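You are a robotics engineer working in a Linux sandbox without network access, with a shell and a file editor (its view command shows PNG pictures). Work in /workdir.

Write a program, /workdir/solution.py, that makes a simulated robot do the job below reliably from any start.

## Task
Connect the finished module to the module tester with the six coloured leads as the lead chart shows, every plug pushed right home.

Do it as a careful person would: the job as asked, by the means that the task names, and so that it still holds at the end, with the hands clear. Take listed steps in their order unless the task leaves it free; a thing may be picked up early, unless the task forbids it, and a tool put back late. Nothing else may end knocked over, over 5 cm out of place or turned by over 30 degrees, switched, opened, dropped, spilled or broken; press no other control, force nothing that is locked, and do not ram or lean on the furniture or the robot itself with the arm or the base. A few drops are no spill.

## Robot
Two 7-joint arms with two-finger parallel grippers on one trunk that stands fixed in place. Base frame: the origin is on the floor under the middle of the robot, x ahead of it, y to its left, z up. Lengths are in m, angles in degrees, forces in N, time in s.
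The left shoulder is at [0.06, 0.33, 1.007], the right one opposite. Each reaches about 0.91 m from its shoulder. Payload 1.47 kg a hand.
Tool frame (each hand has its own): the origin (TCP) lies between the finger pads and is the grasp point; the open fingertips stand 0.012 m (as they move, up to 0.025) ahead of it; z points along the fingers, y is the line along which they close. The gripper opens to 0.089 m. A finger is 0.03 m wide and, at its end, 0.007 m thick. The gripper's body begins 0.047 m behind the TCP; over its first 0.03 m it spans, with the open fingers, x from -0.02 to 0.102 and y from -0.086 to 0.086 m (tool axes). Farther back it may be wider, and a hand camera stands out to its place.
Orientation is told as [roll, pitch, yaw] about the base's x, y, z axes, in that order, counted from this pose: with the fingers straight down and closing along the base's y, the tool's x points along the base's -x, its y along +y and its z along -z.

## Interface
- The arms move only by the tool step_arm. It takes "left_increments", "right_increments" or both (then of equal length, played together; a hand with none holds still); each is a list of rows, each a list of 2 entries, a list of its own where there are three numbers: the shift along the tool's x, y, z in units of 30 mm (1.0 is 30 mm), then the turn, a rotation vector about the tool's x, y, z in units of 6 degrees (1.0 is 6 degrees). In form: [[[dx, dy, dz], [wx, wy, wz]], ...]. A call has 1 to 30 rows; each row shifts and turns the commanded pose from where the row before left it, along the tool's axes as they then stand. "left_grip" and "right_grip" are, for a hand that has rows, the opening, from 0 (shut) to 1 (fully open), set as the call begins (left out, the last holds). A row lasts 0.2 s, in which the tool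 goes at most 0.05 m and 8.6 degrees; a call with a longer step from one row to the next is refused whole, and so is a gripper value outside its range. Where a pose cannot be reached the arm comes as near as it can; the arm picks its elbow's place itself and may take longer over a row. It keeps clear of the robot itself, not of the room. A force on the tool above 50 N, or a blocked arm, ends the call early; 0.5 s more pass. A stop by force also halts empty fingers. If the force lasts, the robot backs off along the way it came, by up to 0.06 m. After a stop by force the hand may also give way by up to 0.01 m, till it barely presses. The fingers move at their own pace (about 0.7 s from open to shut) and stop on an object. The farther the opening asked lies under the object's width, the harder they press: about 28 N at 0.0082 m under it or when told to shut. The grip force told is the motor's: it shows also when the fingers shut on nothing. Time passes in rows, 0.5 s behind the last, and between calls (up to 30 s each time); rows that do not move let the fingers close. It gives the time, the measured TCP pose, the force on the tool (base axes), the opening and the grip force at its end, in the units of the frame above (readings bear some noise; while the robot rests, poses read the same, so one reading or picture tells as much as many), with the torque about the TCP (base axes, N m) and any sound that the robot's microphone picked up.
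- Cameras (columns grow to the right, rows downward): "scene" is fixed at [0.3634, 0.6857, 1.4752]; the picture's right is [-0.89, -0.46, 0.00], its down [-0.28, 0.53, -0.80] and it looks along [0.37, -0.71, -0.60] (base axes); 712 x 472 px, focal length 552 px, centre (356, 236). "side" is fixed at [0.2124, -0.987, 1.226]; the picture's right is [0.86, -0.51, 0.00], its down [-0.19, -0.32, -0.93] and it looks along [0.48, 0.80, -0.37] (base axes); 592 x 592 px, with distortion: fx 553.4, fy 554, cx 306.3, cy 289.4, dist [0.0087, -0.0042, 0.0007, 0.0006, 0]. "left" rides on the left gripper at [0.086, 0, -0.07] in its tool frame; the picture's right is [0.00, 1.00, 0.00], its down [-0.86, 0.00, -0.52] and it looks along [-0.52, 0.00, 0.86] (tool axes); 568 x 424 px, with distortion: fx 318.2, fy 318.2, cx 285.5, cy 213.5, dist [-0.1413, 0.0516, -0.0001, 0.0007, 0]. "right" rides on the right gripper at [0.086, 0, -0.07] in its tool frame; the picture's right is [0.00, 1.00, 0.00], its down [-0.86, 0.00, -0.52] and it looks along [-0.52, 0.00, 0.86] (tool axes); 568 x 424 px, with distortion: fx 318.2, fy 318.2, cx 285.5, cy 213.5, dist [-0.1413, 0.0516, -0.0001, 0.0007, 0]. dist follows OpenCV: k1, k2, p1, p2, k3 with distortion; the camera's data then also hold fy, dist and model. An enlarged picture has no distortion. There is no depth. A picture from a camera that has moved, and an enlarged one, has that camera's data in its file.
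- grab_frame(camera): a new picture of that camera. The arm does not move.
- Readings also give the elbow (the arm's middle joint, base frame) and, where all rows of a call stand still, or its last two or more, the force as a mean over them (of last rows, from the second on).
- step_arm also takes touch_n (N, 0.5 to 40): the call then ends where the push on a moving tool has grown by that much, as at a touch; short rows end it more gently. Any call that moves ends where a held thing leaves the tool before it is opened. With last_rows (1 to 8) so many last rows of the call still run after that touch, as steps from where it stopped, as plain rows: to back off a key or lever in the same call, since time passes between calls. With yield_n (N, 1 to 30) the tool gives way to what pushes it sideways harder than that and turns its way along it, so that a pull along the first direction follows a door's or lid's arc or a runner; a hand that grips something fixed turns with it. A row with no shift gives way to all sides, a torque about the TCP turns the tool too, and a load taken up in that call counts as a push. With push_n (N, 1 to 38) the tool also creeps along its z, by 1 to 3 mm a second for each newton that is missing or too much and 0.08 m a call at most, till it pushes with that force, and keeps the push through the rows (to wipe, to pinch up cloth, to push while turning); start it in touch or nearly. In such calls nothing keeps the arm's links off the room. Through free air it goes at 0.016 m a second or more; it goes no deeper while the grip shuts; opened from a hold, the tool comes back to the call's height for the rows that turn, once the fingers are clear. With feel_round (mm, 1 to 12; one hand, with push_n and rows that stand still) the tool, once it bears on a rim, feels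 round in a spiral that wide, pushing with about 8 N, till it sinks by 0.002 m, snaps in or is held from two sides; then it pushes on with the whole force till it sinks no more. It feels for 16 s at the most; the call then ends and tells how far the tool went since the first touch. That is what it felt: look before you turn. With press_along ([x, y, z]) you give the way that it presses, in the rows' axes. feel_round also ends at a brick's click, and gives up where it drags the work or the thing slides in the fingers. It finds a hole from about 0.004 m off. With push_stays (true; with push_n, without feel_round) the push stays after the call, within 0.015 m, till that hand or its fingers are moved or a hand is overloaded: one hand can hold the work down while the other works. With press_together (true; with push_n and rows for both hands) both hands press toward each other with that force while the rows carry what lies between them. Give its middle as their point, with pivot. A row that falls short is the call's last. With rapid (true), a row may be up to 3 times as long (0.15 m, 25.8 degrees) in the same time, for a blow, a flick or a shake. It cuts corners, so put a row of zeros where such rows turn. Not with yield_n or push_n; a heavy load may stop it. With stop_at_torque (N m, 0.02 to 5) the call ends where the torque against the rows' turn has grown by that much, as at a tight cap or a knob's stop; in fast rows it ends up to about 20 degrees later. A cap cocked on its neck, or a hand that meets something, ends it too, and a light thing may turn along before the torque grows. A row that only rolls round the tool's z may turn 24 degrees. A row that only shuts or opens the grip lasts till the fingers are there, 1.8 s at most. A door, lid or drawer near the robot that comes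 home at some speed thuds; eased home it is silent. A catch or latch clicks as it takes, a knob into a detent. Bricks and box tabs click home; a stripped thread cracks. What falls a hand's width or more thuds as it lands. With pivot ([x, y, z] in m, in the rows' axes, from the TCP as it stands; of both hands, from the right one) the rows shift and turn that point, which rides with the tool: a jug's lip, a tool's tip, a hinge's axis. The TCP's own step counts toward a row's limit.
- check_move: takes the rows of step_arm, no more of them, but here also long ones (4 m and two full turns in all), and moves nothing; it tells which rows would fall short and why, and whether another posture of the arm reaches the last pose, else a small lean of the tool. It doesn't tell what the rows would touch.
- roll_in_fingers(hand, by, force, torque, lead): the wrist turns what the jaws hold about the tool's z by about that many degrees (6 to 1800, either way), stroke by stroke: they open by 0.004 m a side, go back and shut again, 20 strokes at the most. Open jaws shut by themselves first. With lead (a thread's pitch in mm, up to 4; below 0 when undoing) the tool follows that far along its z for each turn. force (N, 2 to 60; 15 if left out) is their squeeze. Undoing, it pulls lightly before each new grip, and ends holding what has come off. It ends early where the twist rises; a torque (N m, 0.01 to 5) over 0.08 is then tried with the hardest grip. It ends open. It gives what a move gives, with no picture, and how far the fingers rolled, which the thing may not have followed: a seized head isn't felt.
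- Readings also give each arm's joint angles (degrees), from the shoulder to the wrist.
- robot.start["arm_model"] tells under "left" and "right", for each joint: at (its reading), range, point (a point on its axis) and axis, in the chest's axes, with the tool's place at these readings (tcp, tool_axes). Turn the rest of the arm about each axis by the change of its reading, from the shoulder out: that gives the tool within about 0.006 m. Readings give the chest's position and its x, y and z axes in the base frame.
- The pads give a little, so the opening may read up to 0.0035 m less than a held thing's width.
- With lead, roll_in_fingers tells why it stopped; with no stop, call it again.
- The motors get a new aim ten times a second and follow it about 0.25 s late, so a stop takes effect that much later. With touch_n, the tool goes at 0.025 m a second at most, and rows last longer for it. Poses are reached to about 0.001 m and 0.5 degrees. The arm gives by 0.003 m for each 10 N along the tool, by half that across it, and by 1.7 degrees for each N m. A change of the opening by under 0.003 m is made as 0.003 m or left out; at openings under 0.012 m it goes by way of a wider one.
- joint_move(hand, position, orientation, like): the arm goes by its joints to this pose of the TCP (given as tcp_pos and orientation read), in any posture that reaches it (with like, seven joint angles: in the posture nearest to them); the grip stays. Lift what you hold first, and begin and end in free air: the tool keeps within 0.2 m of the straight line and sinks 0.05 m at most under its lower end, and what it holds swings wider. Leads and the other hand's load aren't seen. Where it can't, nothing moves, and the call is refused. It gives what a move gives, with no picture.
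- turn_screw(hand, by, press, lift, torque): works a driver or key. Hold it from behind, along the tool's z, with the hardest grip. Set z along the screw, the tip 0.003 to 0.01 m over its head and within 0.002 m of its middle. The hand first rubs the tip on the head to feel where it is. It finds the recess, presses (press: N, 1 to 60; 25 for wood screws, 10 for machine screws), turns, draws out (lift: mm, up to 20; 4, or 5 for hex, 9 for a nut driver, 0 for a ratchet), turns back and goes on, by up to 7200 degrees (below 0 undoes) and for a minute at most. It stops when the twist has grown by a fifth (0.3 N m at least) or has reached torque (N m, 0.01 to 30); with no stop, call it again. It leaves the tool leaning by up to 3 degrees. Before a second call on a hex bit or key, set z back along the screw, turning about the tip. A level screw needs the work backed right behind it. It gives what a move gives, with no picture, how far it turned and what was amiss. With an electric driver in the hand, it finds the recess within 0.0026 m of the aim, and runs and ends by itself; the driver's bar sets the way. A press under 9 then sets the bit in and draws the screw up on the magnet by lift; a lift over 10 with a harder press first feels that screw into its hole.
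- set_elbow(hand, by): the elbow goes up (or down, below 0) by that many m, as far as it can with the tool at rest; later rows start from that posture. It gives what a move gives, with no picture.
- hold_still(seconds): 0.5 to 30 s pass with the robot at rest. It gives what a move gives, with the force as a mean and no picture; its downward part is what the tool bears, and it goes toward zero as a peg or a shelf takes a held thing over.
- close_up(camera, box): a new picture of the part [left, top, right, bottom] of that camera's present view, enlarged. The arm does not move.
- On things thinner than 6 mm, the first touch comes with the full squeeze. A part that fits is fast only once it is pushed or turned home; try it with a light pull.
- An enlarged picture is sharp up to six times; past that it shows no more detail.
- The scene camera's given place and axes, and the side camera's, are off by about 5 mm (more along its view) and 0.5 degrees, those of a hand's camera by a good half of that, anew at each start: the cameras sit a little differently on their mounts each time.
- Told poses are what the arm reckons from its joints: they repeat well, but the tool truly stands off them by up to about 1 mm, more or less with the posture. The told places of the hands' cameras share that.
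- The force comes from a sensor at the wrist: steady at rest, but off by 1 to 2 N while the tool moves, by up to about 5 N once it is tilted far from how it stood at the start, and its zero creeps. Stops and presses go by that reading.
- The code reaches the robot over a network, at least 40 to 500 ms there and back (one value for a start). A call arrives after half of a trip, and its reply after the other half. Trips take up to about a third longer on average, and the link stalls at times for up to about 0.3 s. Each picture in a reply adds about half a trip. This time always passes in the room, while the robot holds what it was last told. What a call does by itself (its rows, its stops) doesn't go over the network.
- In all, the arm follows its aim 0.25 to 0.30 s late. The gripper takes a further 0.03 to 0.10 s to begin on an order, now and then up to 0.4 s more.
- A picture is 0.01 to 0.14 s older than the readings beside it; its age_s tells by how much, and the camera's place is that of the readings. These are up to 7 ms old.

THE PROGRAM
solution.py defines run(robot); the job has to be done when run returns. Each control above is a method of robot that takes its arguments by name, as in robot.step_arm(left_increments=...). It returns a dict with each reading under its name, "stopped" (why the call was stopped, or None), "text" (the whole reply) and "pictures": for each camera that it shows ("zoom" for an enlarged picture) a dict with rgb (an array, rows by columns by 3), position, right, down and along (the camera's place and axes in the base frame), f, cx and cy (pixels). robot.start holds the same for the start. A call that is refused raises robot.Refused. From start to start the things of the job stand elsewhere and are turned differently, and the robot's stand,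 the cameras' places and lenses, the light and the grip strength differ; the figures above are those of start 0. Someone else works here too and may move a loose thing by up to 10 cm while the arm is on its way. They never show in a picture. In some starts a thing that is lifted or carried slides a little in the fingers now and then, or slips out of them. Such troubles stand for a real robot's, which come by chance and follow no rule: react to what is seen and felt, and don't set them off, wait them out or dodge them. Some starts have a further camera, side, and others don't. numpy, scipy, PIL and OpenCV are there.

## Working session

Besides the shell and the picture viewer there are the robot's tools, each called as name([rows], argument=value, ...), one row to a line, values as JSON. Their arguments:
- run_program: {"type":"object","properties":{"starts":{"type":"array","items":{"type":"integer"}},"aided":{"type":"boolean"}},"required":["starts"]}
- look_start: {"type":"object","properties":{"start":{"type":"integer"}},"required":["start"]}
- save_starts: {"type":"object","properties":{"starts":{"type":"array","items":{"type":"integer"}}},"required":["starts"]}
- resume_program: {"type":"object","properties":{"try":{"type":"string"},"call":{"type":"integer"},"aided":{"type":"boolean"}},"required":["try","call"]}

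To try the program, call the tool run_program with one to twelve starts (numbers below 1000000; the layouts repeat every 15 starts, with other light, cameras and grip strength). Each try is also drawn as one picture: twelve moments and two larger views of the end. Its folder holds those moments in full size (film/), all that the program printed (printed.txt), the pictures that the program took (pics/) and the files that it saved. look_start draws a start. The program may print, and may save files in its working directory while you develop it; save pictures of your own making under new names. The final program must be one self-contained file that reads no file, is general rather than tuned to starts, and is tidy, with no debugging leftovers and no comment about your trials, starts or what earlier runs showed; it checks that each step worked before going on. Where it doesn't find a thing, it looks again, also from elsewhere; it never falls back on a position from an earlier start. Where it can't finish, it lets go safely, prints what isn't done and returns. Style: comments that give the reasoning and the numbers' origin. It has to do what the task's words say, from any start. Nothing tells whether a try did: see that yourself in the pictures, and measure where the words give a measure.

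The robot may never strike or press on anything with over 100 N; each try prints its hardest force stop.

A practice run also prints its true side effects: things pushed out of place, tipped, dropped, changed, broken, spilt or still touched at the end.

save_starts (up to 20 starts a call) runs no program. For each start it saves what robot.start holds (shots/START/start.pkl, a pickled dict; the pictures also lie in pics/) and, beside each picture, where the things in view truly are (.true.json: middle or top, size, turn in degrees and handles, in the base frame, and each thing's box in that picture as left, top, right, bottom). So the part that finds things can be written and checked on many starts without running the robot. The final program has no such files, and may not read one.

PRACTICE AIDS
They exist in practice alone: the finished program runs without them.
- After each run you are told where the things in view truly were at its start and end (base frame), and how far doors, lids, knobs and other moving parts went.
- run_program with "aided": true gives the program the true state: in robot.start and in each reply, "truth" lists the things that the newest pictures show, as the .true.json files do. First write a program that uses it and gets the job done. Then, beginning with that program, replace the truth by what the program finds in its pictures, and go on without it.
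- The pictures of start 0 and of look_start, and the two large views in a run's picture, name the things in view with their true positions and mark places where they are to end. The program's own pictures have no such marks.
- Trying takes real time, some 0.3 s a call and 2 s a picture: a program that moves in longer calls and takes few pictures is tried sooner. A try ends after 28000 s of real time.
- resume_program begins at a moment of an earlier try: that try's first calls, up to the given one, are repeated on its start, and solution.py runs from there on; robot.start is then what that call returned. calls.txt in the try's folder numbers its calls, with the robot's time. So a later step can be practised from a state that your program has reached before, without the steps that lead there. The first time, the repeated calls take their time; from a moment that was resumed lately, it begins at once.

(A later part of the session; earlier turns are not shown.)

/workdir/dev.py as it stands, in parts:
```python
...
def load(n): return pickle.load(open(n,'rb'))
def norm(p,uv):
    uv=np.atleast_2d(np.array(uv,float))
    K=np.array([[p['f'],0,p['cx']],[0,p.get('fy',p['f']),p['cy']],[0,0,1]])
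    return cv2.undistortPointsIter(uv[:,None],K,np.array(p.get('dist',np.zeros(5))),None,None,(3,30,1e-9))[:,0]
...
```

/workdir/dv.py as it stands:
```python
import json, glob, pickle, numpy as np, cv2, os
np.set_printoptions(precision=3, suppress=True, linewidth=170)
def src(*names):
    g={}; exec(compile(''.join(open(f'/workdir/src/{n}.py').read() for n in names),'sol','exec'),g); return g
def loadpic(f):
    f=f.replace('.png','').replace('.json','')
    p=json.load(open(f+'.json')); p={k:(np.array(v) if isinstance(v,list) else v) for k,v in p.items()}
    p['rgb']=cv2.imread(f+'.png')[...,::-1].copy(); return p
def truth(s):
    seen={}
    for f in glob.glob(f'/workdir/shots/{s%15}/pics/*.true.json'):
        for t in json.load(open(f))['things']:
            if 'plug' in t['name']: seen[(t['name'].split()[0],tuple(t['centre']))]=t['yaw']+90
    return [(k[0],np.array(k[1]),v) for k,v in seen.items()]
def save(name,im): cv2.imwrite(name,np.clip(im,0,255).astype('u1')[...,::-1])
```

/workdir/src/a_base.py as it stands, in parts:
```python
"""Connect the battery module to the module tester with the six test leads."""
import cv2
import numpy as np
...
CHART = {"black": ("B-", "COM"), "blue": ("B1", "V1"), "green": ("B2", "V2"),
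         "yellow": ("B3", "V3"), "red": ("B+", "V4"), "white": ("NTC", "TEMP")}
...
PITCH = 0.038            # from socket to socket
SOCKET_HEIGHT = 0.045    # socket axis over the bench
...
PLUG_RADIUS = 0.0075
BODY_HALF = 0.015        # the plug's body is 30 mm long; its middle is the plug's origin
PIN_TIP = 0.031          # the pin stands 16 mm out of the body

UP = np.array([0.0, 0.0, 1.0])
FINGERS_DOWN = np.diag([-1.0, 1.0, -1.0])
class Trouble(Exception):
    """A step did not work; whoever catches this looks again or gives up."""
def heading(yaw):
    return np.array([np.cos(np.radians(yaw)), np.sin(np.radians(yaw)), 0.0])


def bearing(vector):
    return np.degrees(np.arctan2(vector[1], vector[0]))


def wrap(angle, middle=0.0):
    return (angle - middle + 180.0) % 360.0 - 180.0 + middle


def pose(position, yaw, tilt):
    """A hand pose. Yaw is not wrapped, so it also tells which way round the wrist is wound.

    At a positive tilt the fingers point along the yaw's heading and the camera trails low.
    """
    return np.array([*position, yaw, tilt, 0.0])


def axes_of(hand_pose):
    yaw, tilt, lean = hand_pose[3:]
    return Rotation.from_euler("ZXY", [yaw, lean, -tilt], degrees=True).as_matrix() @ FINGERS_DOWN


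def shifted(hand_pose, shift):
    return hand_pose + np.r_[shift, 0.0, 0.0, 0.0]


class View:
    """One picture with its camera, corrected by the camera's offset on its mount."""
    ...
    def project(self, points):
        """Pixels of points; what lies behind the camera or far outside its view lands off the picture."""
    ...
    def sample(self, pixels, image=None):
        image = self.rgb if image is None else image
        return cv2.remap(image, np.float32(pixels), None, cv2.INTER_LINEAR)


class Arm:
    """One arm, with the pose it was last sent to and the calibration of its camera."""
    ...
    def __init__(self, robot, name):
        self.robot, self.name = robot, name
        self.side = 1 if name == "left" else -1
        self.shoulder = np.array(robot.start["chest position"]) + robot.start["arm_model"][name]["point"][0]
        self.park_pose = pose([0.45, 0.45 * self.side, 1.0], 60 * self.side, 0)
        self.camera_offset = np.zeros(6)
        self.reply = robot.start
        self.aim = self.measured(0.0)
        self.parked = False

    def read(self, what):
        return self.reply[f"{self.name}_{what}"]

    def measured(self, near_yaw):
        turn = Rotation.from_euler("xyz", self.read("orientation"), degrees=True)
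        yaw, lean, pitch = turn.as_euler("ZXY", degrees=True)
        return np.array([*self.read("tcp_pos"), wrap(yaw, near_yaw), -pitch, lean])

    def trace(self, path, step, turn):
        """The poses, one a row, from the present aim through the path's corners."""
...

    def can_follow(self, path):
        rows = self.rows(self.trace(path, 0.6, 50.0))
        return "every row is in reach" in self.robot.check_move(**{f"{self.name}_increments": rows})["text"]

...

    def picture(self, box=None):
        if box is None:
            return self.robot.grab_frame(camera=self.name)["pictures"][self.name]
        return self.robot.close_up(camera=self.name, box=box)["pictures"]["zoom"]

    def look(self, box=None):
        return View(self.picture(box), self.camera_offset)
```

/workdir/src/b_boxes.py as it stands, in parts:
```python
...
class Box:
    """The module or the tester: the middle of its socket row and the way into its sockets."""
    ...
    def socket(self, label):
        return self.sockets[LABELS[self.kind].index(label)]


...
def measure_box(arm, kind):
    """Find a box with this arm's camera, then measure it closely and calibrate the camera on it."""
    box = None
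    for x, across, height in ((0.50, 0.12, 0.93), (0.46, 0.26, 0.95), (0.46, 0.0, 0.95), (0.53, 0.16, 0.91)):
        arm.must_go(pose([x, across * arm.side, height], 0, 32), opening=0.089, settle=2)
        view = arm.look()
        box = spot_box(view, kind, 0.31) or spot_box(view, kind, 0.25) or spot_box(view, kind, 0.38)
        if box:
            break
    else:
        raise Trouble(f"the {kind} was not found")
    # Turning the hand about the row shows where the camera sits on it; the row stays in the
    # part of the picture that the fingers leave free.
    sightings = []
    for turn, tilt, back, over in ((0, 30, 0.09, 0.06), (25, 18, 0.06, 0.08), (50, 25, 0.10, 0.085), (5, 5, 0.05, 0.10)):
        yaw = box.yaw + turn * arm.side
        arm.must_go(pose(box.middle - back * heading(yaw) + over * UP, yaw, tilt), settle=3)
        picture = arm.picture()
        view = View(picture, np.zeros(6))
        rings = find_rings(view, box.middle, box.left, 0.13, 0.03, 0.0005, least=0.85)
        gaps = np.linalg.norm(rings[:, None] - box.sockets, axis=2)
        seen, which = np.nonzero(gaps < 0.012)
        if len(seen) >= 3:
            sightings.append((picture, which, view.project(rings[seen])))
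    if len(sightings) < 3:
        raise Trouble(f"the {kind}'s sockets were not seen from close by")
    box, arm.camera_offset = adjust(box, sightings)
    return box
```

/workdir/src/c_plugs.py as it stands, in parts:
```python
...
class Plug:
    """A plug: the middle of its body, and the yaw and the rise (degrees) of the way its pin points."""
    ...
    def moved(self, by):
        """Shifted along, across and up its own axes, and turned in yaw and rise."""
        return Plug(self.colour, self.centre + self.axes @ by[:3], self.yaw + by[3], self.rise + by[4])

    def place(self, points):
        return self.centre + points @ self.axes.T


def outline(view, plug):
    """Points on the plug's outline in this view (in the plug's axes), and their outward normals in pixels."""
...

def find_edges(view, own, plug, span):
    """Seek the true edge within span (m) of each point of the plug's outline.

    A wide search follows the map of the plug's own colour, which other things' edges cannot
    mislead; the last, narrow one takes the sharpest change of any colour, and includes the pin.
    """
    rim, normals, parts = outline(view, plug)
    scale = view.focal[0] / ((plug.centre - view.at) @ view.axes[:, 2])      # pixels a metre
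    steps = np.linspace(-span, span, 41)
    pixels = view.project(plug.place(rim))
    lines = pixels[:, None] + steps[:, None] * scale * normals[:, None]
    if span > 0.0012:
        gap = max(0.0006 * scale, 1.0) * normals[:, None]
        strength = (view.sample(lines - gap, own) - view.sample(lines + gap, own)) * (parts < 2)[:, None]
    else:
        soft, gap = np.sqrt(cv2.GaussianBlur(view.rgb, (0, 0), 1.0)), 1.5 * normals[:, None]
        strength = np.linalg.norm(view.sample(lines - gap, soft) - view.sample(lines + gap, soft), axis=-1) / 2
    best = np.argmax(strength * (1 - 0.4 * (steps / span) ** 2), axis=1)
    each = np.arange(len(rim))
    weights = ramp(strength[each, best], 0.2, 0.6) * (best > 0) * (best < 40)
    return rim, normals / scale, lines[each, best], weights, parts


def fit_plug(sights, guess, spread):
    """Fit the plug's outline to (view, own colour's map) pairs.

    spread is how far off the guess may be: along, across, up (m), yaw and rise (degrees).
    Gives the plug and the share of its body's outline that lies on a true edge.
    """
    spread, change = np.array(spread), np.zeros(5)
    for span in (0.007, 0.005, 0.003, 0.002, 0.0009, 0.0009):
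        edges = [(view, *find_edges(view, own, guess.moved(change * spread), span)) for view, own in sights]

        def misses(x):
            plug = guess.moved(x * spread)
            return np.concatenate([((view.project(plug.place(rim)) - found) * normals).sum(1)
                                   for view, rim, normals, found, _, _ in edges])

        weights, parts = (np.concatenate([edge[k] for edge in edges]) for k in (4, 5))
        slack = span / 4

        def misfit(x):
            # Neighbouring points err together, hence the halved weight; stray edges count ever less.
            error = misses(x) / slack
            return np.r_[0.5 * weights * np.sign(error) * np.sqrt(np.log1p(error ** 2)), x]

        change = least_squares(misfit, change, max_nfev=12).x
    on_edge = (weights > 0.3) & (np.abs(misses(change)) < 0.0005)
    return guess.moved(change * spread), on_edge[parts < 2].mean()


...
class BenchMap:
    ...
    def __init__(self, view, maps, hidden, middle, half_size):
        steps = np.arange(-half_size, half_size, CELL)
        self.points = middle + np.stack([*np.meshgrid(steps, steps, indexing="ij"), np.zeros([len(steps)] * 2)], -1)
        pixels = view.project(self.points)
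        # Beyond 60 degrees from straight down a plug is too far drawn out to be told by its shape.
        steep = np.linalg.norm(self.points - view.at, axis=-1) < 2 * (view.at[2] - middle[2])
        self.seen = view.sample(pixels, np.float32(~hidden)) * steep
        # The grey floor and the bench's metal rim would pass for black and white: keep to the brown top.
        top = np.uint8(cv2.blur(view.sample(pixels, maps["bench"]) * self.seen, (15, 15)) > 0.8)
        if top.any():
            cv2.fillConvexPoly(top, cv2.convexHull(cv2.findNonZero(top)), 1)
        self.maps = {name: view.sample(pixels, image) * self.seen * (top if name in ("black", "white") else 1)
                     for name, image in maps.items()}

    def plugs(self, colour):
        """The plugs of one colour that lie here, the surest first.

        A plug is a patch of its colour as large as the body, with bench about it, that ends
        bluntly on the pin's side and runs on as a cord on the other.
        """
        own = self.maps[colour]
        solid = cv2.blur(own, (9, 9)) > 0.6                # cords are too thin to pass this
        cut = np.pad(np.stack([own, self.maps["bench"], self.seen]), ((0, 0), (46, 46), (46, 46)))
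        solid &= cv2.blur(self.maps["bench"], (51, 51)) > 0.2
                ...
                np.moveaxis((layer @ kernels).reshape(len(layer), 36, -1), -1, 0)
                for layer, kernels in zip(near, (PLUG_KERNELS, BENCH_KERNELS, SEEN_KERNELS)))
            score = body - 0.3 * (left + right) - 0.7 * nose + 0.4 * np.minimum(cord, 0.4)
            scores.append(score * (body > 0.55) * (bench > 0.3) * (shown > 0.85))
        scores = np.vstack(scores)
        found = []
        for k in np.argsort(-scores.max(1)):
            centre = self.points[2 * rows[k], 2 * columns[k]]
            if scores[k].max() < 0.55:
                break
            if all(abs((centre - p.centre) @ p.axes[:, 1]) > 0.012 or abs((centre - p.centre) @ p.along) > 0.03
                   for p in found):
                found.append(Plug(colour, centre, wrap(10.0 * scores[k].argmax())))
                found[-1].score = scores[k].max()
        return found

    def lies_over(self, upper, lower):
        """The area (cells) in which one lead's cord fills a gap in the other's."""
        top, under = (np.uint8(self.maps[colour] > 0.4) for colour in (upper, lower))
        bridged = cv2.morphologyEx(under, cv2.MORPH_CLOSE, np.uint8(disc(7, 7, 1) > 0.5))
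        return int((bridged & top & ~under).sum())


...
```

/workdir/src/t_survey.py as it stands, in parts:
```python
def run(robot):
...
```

View /workdir/v/m.png

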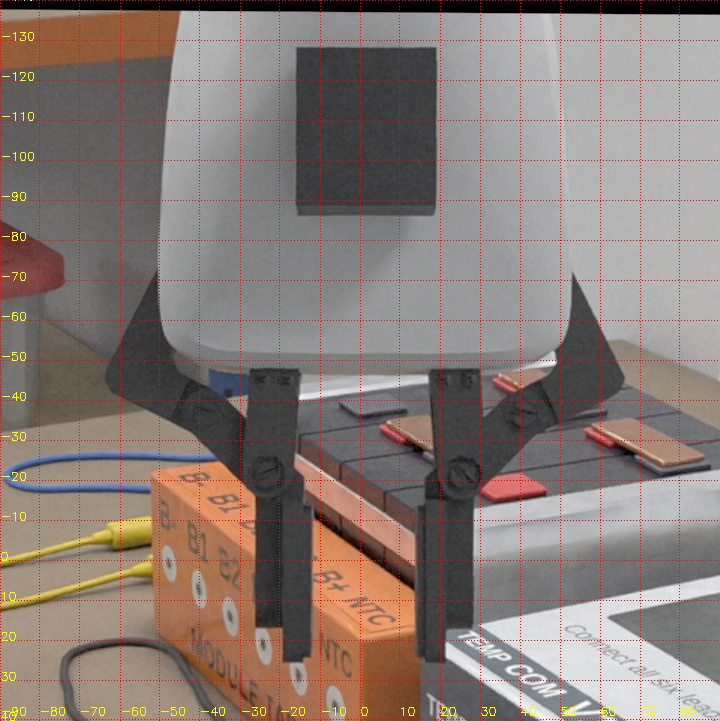

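```bash
cd /workdir; python - <<'E'
s=open('src/a_base.py').read()
a=s.index('    def can_follow(self, path):'); b=s.index('    def picture(self, box=None):')
s=s[:a]+'''    def reaches(self, hand_pose):
        """A quick test from the link lengths: the wrist lies 0.247 m behind the TCP and 0.076 m off
        the tool's axis, and gets 0.64 m from the shoulder."""
        fingers = axes_of(hand_pose)[:, 2]
        wrist = hand_pose[:3] - 0.247 * fingers - self.shoulder
        along = wrist @ fingers
        return np.hypot(along, np.linalg.norm(wrist - along * fingers) - 0.076) < 0.637

    def wound(self, yaw, position):
        """This yaw as the wrist reaches it from the park posture. Its end stop lies some 30 degrees
        to the inside of the line from the shoulder."""
        return wrap(yaw, bearing(position - self.shoulder) + 152 * self.side)

    def can_follow(self, path):
        rows = self.rows(self.trace(path, 0.6, 40.0))
        try:
            return "every row is in reach" in self.robot.check_move(**{f"{self.name}_increments": rows})["text"]
        except self.robot.Refused:
            return False

    def send(self, poses, **options):
        """One call of step_arm. Later rows count from the pose then read, so errors do not add up."""
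        self.parked = False
        try:
            self.reply = self.robot.step_arm(**{f"{self.name}_increments": self.rows([self.aim, *poses])}, **options)
        except self.robot.Refused as refusal:
            raise Trouble(f"the {self.name} arm refused a move: {refusal}")
        self.aim = self.measured((self.aim[3] + poses[-1][3]) / 2)

    def go(self, *path, step=0.04, opening=None, settle=0, **options):
        """Follow the path, then rest for so many rows. Tells whether the whole of it was run."""
        poses = self.trace([*path, *[path[-1]] * settle], step, 7.0)
        if opening is not None:
            options[f"{self.name}_grip"] = opening / WIDE_OPEN
        while len(poses) > 1:
            self.send(poses[1:31], **options)
            # The arm gives 3 mm for each 10 N, so only a larger miss means that it fell short.
            give = 0.005 + 0.0004 * np.linalg.norm(self.read("ft_force"))
            miss = self.aim - poses[:31][-1]
            if self.reply["stopped"] or np.linalg.norm(miss[:3]) > give or np.abs(miss[3:]).max() > 3:
                return False
            poses = self.trace(poses[31:], 1.001 * step, 7.01)
        return True

    def must_go(self, *path, **options):
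        if not self.go(*path, **options):
            raise Trouble(f"the {self.name} arm did not get there ({self.reply['stopped'] or 'out of reach'})")

    def grip(self, opening):
        self.go(self.aim, opening=opening)
        return self.read("width")

    def reset_posture(self):
        """From a place well clear of the bench: go by the joints to the known park posture."""
        try:
            self.reply = self.robot.joint_move(hand=self.name, position=self.park_pose[:3].tolist(),
                                               orientation=[0, 0, float(self.park_pose[3])], like=self.PARK_JOINTS)
        except self.robot.Refused as refusal:
            raise Trouble(f"the {self.name} arm cannot be parked: {refusal}")
        self.aim = self.measured(self.park_pose[3])
        self.parked = True

'''+s[b:]
s=s.replace('''def pose(position, yaw, tilt):
    """A hand pose. Yaw is not wrapped, so it also tells which way round the wrist is wound.

    At a positive tilt the fingers point along the yaw's heading and the camera trails low.
    """
    return np.array([*position, yaw, tilt, 0.0])''','''def pose(position, yaw, tilt, lean=0.0):
    """A hand pose. Yaw is not wrapped, so it also tells which way round the wrist is wound.

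    At a positive tilt the fingers point along the yaw's heading and the camera trails low; lean
    turns the hand about that heading.
    """
    return np.array([*position, yaw, tilt, lean])''')
s=s.replace('''UP = np.array([0.0, 0.0, 1.0])''','''WIDE_OPEN = 0.089
UP = np.array([0.0, 0.0, 1.0])''')
s=s.replace('''    def look(self, box=None):
        return View(self.picture(box), self.camera_offset)''','''    def look(self):
        return View(self.picture(), self.camera_offset)

    def look_at(self, point, radius):
        """An enlarged picture of what lies within radius of a point."""
        axes = axes_of(self.aim)
        camera = View({**self.first_picture, **{key: axes @ self.mount[key] for key in ("right", "down", "along")},
                       "position": self.aim[:3] + axes @ self.mount["position"]}, self.camera_offset)
        size = np.array(camera.rgb.shape[1::-1])
        half = min(radius * camera.focal[0] / np.linalg.norm(point - camera.at), size[1] / 2 - 1)
        middle = np.clip(camera.project(point), half, size - half)
        return View(self.picture(np.r_[middle - half, middle + half].astype(int).tolist()), self.camera_offset)''')
s=s.replace('''        self.aim = self.measured(0.0)
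        self.parked = False
''','''        self.aim = self.measured(0.0)
        self.parked = False
        self.first_picture = robot.start["pictures"][name]
        self.mount = {key: (self.first_picture[key] - self.aim[:3] * (key == "position")) @ axes_of(self.aim)
                      for key in ("position", "right", "down", "along")}
''')
open('src/a_base.py','w').write(s)
s=open('src/b_boxes.py').read().replace('opening=0.089','opening=WIDE_OPEN'); open('src/b_boxes.py','w').write(s)

s=open('src/c_plugs.py').read()
a=s.index('        # The grey floor and'); b=s.index('    def plugs(self, colour):')
s=s[:a]+'''        # The grey floor and the bench's metal rim would pass for black and white: keep to the brown top.
        top = np.uint8(cv2.blur(view.sample(pixels, maps["bench"]) * self.seen, (9, 9)) > 0.8)
        if top.any():
            cv2.fillConvexPoly(top, cv2.convexHull(cv2.findNonZero(top)), 1)
        self.maps = {name: view.sample(pixels, image) * self.seen * (top if name in ("black", "white") else 1)
                     for name, image in maps.items()}

'''+s[b:]
a=s.index('            if scores[k].max() < 0.55:'); b=s.index('    def lies_over')
s=s[:a]+'''            if scores[k].max() < 0.7:
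                break
            if all(abs((centre - p.centre) @ p.axes[:, 1]) > 0.014 or abs((centre - p.centre) @ p.along) > 0.048
                   for _, p in found):
                found.append((scores[k].max(), Plug(colour, centre, wrap(10.0 * scores[k].argmax()))))
        return found

'''+s[b:]
s=s.replace('The plugs of one colour that lie here, the surest first.','The plugs of one colour that lie here, each with its score; a clear one gets about 1.1.')
s=s.replace('''def fit_plug(sights, guess, spread):
    """Fit the plug's outline to (view, own colour's map) pairs.

    spread is how far off the guess may be: along, across, up (m), yaw and rise (degrees).
    Gives the plug and the share of its body's outline that lies on a true edge.
    """
    spread, change = np.array(spread), np.zeros(5)
    for span in (0.007, 0.005, 0.003, 0.002, 0.0009, 0.0009):
        edges = [(view, *find_edges(view, own, guess.moved(change * spread), span)) for view, own in sights]

        def misses(x):
            plug = guess.moved(x * spread)
            return np.concatenate([((view.project(plug.place(rim)) - found) * normals).sum(1)
                                   for view, rim, normals, found, _, _ in edges])

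        weights, parts = (np.concatenate([edge[k] for edge in edges]) for k in (4, 5))
        slack = span / 4

        def misfit(x):
            # Neighbouring points err together, hence the halved weight; stray edges count ever less.
            error = misses(x) / slack
''','''def fit_plug(view, guess, spread, own=None):
    """Fit the plug's outline to a picture; without the map of its own colour, only from within 1 mm.

    spread is how far off the guess may be: along, across, up (m), yaw and rise (degrees).
    Gives the plug and the share of its outline that lies on a true edge.
    """
    spread, change = np.array(spread), np.zeros(5)
    for span in (0.007, 0.005, 0.003, 0.002) * (own is not None) + (0.0009, 0.0009):
        rim, normals, found, weights = find_edges(view, own, guess.moved(change * spread), span)

        def misses(x):
            return ((view.project(guess.moved(x * spread).place(rim)) - found) * normals).sum(1)

        def misfit(x):
            # Neighbouring points err together, hence the halved weight; stray edges count ever less.
            error = misses(x) / (span / 4)
''')
s=s.replace("return guess.moved(change * spread), on_edge[parts < 2].mean()","return guess.moved(change * spread), on_edge.mean()")
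s=s.replace("np.abs(misses(change)) < 0.0005","np.abs(misses(change)) < 0.0004")
s=s.replace("return rim, normals / scale, lines[each, best], weights, parts","return rim, normals / scale, lines[each, best], weights")
s=s.replace('''        soft, gap = np.sqrt(cv2.GaussianBlur(view.rgb, (0, 0), 1.0)), 1.5 * normals[:, None]
        strength = np.linalg.norm(view.sample(lines - gap, soft) - view.sample(lines + gap, soft), axis=-1) / 2
''','''        strength = contrast(view, lines, normals[:, None])
''')
s=s.replace('''def find_edges(''','''def contrast(view, pixels, normals):
    """How much the colour changes across these pixels; the root evens out light and shade."""
    soft = np.sqrt(cv2.GaussianBlur(view.rgb, (0, 0), 1.2))
    return np.linalg.norm(view.sample(pixels - 2 * normals, soft) - view.sample(pixels + 2 * normals, soft), axis=-1) / 2


def slide_plug(view, plug, alongs, ups=(0.0,), rises=(0.0,)):
    """Of all these shifts of the plug, the one whose outline meets most edges, and how clearly.

    The long sides look the same at any shift, so only the parts of the outline that face along
    the plug count: the shoulders, the front and the pin's tip.
    """
    rim, normals, _ = outline(view, plug)
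    ahead = view.project(plug.tip) - view.project(plug.centre)
    weights = np.abs(normals @ ahead) / np.linalg.norm(ahead) + 0.1
    shifted_plugs = [plug.moved(np.array([along, 0, up, 0, rise])) for along in alongs for up in ups for rise in rises]
    pixels = view.project(np.array([each.place(rim) for each in shifted_plugs]))
    scores = np.sqrt(np.minimum(contrast(view, pixels, normals), 1.5)) @ weights / weights.sum()
    return shifted_plugs[scores.argmax()], scores.max() - np.median(scores)


def find_edges(''')
open('src/c_plugs.py','w').write(s)
E
cat > src/d_plan.py <<'E'


# ---------------------------------------------------------------- planning the moves

FINGERTIP, FINGER_HALF, FINGER_THICK = 0.0248, 0.015, 0.007   # nearly shut: ahead of the TCP; half width
GRASP_OPENING = 0.020    # 2.5 mm to spare on each side of a plug
LOOK_OPENING = 0.045     # wide enough to see a plug between the fingers
CARRY_HEIGHT = 0.075     # of a carried plug over the bench: it clears the seated ones by 15 mm
TRAVEL_HEIGHT = 0.19     # of the empty hand's TCP: its fingertips clear the module by 45 mm
HOVER = 0.06             # the fingertips wait so far over a plug for the last look


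def hand_hull(opening):
    """Points on the hand (tool frame), from its outline in front and side pictures.

    Each part is a row of cross sections: x from, x to, half width, z.
    """
    half = opening / 2
    parts = (((-0.015, 0.015, half + 0.007, FINGERTIP), (-0.015, 0.015, half + 0.014, 0.017),
              (-0.016, 0.016, half + 0.018, -0.022)),                                              # fingers
             ((-0.008, 0.008, half + 0.018, -0.022), (-0.008, 0.008, 0.053 + 0.44 * opening, -0.043),
              (-0.008, 0.008, 0.052, -0.072)),                                                     # knuckles
             ((-0.022, 0.03, 0.048, -0.047), (-0.036, 0.036, 0.052, -0.085),
              (-0.04, 0.04, 0.046, -0.15), (-0.06, 0.06, 0.06, -0.3)),                             # body, wrist
             ((-0.057, -0.03, 0.018, -0.087), (-0.057, -0.03, 0.018, -0.13)),                      # front block
             ((0.07, 0.112, 0.022, -0.062), (0.03, 0.112, 0.022, -0.1)))                           # camera
    sections = np.vstack([np.linspace(a, b, 5) for part in parts for a, b in zip(part, part[1:])])
    return np.array([(x, y * width, z) for first, last, width, z in sections
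                     for x in np.linspace(first, last, 3) for y in (-1, 0, 1)])


class Station:
    """The things that stand fixed: the bench's top, the two boxes, the chart, and the seated plugs."""

    def __init__(self, module, tester):
        self.boxes = {"module": module, "tester": tester}
        self.top = (module.middle[2] + tester.middle[2]) / 2 - SOCKET_HEIGHT
        self.gap = (module.sockets[-1] + tester.sockets[0]) / 2
        # Plugs travel along this x: a carried pin stays clear of the seated plugs' ends.
        self.lane = min(module.sockets[:, 0].min(), tester.sockets[:, 0].min()) - 0.085
        self.seated = set()      # of (colour, kind of box)
        # Each solid: a point on the socket axis' height, a yaw, and its extent (inward, left, up) from there.
        self.fixed = [(tester.middle, tester.yaw, (0, -0.118, -0.045), (0.205, 0.118, 0.047)),
                      (module.middle, module.yaw, (0, -0.118, -0.045), (0.04, 0.118, 0.04)),
                      (module.middle, module.yaw, (0.04, -0.115, -0.045), (0.25, 0.115, 0.073)),
                      (self.gap, 0.0, (0.28, -0.26, -0.045), (0.4, 0.26, 0.45))]

    def home(self, colour, kind):
        """The plug as it sits when pushed right home: its body's front against the socket."""
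        box = self.boxes[kind]
        return Plug(colour, box.socket(CHART[colour][kind == "tester"]) - BODY_HALF * box.inward, box.yaw)

    def solids(self):
        plugs = [self.home(*end) for end in self.seated]
        return self.fixed + [(p.centre, p.yaw, (-0.03, -0.008, -0.008), (BODY_HALF, 0.008, 0.008)) for p in plugs]

    def clearance(self, points):
        gaps = []
        for origin, yaw, low, high in self.solids():
            local = (points - origin) @ np.column_stack([heading(yaw), heading(yaw + 90), UP])
            gaps.append(np.linalg.norm(np.maximum(np.maximum(low - local, local - high), 0), axis=-1).min())
        return min(gaps)

    def room(self, path, hull):
        """The least clearance of the hull's points (tool frame) as the hand follows the path."""
        poses = np.vstack([path[0], *[np.linspace(a, b, 7)[1:] for a, b in zip(path, path[1:])]])
        return self.clearance(np.vstack([each[:3] + hull @ axes_of(each).T for each in poses]))

    def hidden(self, view, arm):
        """The pixels that show a solid or a finger, and so not the bench."""
        mask = np.zeros(view.rgb.shape[:2], np.uint8)
        shapes = [origin + np.array(list(product(*zip(low, high)))) @ np.array([heading(yaw), heading(yaw + 90), UP])
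                  for origin, yaw, low, high in self.solids()]
        half = arm.read("width") / 2
        tip = FINGERTIP - 0.013 * (half / 0.0445) ** 2       # the fingers draw back as they open
        for side in (-1, 1):
            finger = np.array([(x, side * (half + y), z) for x in (-0.016, 0.016)
                               for y, z in ((0, tip), (0.014, tip), (0, -0.05), (0.045, -0.05))])
            shapes.append(arm.aim[:3] + finger @ axes_of(arm.aim).T)
        for corners in shapes:
            if np.all((corners - view.at) @ view.axes[:, 2] > 0.01):
                cv2.fillConvexPoly(mask, cv2.convexHull(np.int32(view.project(corners))), 1)
        return cv2.dilate(mask, np.ones((5, 5), np.uint8)) > 0

    def resting_places(self, colour):
        """Where a plug may be laid down, its pin toward the boxes: before the sockets, the gap and the ends."""
        module, tester = self.boxes.values()
        rows = [(self.gap, (module.yaw + tester.yaw) / 2)]
        rows += [(box.middle + side * k * PITCH * box.left, box.yaw)
                 for box, side in ((module, 1), (tester, -1)) for k in np.arange(-2.5, 6)]
        taken = [self.home(*end).centre for end in self.seated]
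        return [Plug(colour, [*(point - back * heading(yaw))[:2], self.top + PLUG_RADIUS], yaw)
                for point, yaw in rows for back in (0.055, 0.075)
                if all(abs(point[1] - other[1]) > 0.025 for other in taken)]


class Grip:
    """A way to take a lying plug and to bring it to a goal.

    backward: the hand faces against the pin, which lets it tilt far and so reach far.
    lean: about the plug's axis, to keep the knuckles off a box that stands beside the plug.
    """

    def __init__(self, arm, plug, backward, tilt, lean, to_insert):
        self.arm, self.plug, self.backward, self.tilt, self.lean = arm, plug, backward, tilt, lean
        self.to_insert = to_insert
        self.yaw = arm.wound(plug.yaw + 180 * backward, plug.centre)
        # The fingers go down until their lowest corner meets the bench, so far past the plug's axis:
        slant, slope = np.radians(abs(lean)), np.radians(max(abs(tilt), 1))
        depth = (PLUG_RADIUS - (GRASP_OPENING / 2 + FINGER_THICK) * np.sin(slant)) / np.cos(slant)
        if to_insert:            # the body's front must stand 6 mm out of the fingers
            ahead = 2 * FINGER_HALF * np.cos(slope) - BODY_HALF + 0.006
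        else:                    # the stretch where the pads touch the body is centred on it
            overlap = max(depth, 0.002)
            ahead = (min(overlap / np.tan(slope), 2 * FINGER_HALF) - overlap * np.tan(slope)) / 2
        sign = 1 if tilt >= 0 else -1
        self.held = (np.array([sign * FINGER_HALF, 0, FINGERTIP])      # the plug's middle in the tool frame
                     + np.array([sign * ahead, 0, depth]) @ axes_of(pose(np.zeros(3), 0, tilt)))
        self.down = axes_of(pose(np.zeros(3), self.yaw, 0, lean))[:, 2]
        self.grasp = self.hand_for(plug.centre, self.yaw, tilt, lean)
        self.hover = shifted(self.grasp, -HOVER * self.down)

    def hand_for(self, centre, yaw, tilt, lean=0.0):
        """The hand's pose that puts the held plug's middle at centre."""
        turned = pose(np.zeros(3), yaw, tilt, lean)
        return shifted(turned, centre - axes_of(turned) @ self.held)

    def hand_at(self, goal, shift=0.0):
        return self.hand_for(goal.centre + shift, self.yaw + wrap(goal.yaw - self.plug.yaw), self.tilt)

    def carry(self, station, goal):
        """From the grasp: up the way the fingers came, back to the lane, along it, and on to the goal."""
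        height = station.top + CARRY_HEIGHT
        raised = self.plug.centre + self.down * (height - self.plug.centre[2]) / self.down[2]
        path = [shifted(self.grasp, raised - self.plug.centre)]
        if raised[0] > station.lane + 0.03:
            path.append(self.hand_for([station.lane, raised[1], height], self.yaw, self.tilt, self.lean))
        back = max((goal.centre[0] - station.lane) / goal.along[0], 0.095 if self.to_insert else 0.0)
        lift = (height - goal.centre[2]) * UP
        path.append(self.hand_at(goal, lift - back * goal.along))
        if self.to_insert:
            path[-1][4] = self.tilt - 18     # the pin dips, so that the camera sees the plug against the bench
            return path + [self.hand_at(goal, -0.03 * goal.along), self.hand_at(goal)]
        return path + [self.hand_at(goal, lift), self.hand_at(goal)]

    def hull(self):
        """The shut hand with the plug in it."""
        along = heading(180 * self.backward) @ axes_of(pose(np.zeros(3), 0, self.tilt))
        return np.vstack([hand_hull(2 * PLUG_RADIUS), self.held + np.outer([-0.025, BODY_HALF, PIN_TIP], along)])

    def is_clear(self, station):
        return (station.room([self.hover, self.grasp], hand_hull(GRASP_OPENING)) > 0.003
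                and station.room([self.hover], hand_hull(LOOK_OPENING)) > 0.003)

    def gets_to(self, station, goal):
        path = self.carry(station, goal)
        return (all(self.arm.reaches(each) and abs(self.arm.wound(each[3], each[:3]) - each[3]) < 1 for each in path)
                and station.room(path[:-1], self.hull()) > 0.005
                and station.room(path[-2:], hand_hull(GRASP_OPENING)) > 0.002)


def grips(station, arms, plug, to_insert):
    """The grips that are in reach and clear of the boxes, the firmest first."""
    if to_insert:
        ways, leans = [(False, tilt) for tilt in (10, 16, 4)], (0, 7)
    else:
        ways = [(False, tilt) for tilt in (10, 0, -10, 20)] + [(True, tilt) for tilt in (0, 10, -10, -20, -30, -40, -50)]
        leans = (0, 7, 12, 16, 20, 23, 26, 29)
    found = []
    for arm, (backward, tilt) in product(arms, ways):
        options = (Grip(arm, plug, backward, tilt, side * lean, to_insert) for lean in leans for side in (1, -1))
        grip = next((g for g in options if arm.reaches(g.grasp) and arm.reaches(g.hover) and g.is_clear(station)), None)
        if grip:
            found.append(grip)
    return sorted(found, key=lambda g: 2 * abs(g.lean) + 0.3 * abs(g.tilt - 10 * to_insert) + 4 * g.backward
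                  + 20 * abs(g.arm.shoulder[1] - plug.centre[1]))
E
sed -i 's/^import cv2$/from itertools import product\n\nimport cv2/' src/a_base.py
cat > t7.py <<'E'
from dv import *
import time
globals().update(src('a_base','b_boxes','c_plugs','d_plan'))
class R: start=pickle.load(open('shots/0/start.pkl','rb'))
arms=[Arm(R,'left'),Arm(R,'right')]
L=pickle.load(open('layouts.pkl','rb'))
for s,(boxes,pl) in L.items():
    st=Station(*[Box(k,*v) for k,v in boxes.items()]); out=[]; t=time.time()
    for c in CHART:
        ps=[Plug(c,*p) for p in pl[c]]
        if s==11 and c=='black': ps[1].yaw-=180; ps[1]=Plug(c,ps[1].centre,ps[1].yaw)
        if (ps[0].centre-ps[1].centre)@ps[0].axes[:,1]<0: ps=ps[::-1]
        txt=c[:3]
        for p,k in zip(ps,('module','tester')):
            inner=(c in('blue','yellow') and k=='tester') or (c in('green','red') and k=='module')
            g=None
            if not inner: g=next((g for g in grips(st,arms,p,True) if g.gets_to(st,st.home(c,k))),None)
            if g: txt+=f' {g.arm.name[0].upper()}!'; continue
            y=st.gap[1] if inner else st.home(c,k).centre[1]
            gs=grips(st,arms,p,False); goals=sorted(st.resting_places(c),key=lambda q:abs(q.centre[1]-y))[:6]
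            r=next(((g,q) for q in goals for g in gs if g.gets_to(st,q)),None)
            if r: g,q=r; txt+=f' {g.arm.name[0]}{"b" if g.backward else "f"}{g.tilt}/{abs(g.lean)}'+(f'@{(q.centre[1]-y)*1000:.0f}' if abs(q.centre[1]-y)>.015 else '')
            else: txt+=f' NONE({len(gs)})'
        out.append(txt)
    print(s,' | '.join(out),f'{time.time()-t:.0f}s')
E
python t7.py
```

```text
0 bla rf10/23 R! | blu lb-50/0 lb-40/0 | gre rf0/23 R! | yel L! lf10/0 | red rb-30/0 rb-40/0 | whi rb-20/0 rb-50/0 1s
1 bla lb-20/0 R! | blu L! lf0/0 | gre rb-30/16 R! | yel L! lf10/0 | red rf0/0 R! | whi L! L! 0s
2 bla rf20/0 R! | blu lb-40/0 lb-30/0 | gre rf10/26 R! | yel L! lf10/12 | red rf0/0 R! | whi rb-20/0 rb-30/0 1s
3 bla rf20/20 R! | blu lb-30/0 lb-30/7 | gre rf10/23 R! | yel L! lf0/16 | red rb-20/0 rb-10/0 | whi L! lf0/7 1s
4 bla lb-20/23 R! | blu L! lf0/0 | gre rf20/16 R! | yel L! lf10/0 | red rb-30/0 rb-30/0 | whi L! lf0/12 1s
5 bla lb-20/0 R! | blu L! lf10/0 | gre rb-40/0 R! | yel L! lf10/0 | red rf10/0 R! | whi rb-40/0 rb-10/16 1s
6 bla lb-20/0 R! | blu L! lb-30/0 | gre rf20/16 R! | yel L! lf0/0 | red rb-50/7 rb-40/0 | whi L! L! 0s
7 bla lb-20/16 R! | blu lb-40/0 lb-40/23 | gre rf10/20 R! | yel L! lf0/0 | red rf0/0 R! | whi L! rb-10/0 1s
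8 bla lb-20/0 R! | blu L! lf0/0 | gre rb-50/20 rb-50/0 | yel L! lf10/23 | red rf0/0 rb-10/0 | whi L! lf0/20 1s
9 bla rf10/7 R! | blu lb-30/0 lb-30/0 | gre rf0/0 R! | yel lb-40/0 lb-30/23 | red rb-30/0 rb-40/0 | whi L! lf0/7 1s
10 bla R! R! | blu L! lf10/0 | gre rf20/16 R! | yel lb-30/0 lb-30/0 | red rf10/0 R! | whi L! rb-50/0 0s
11 bla lb-20/20 R! | blu L! lb-30/0 | gre rb-10/0 rb-10/0 | yel L! lb-50/7 | red rb-40/0 rb-30/0 | whi L! L! 1s
12 bla lb-20/0 R! | blu L! lf0/0 | gre rf20/0 rb-30/0 | yel L! lf0/0 | red rf0/0 R! | whi L! L! 0s
13 bla R! R! | blu lb-40/0 lb-40/0 | gre rf20/26 R! | yel L! lf20/16 | red rb-20/0 rb-30/0 | whi rb-20/0 rb-30/0 1s
14 bla lb-20/16 lb-10/0 | blu lb-20/0 lb-20/0 | gre rb-30/0 rb-30/0 | yel L! lf10/7 | red rb-20/0 rb-10/0 | whi L! L! 1s
```

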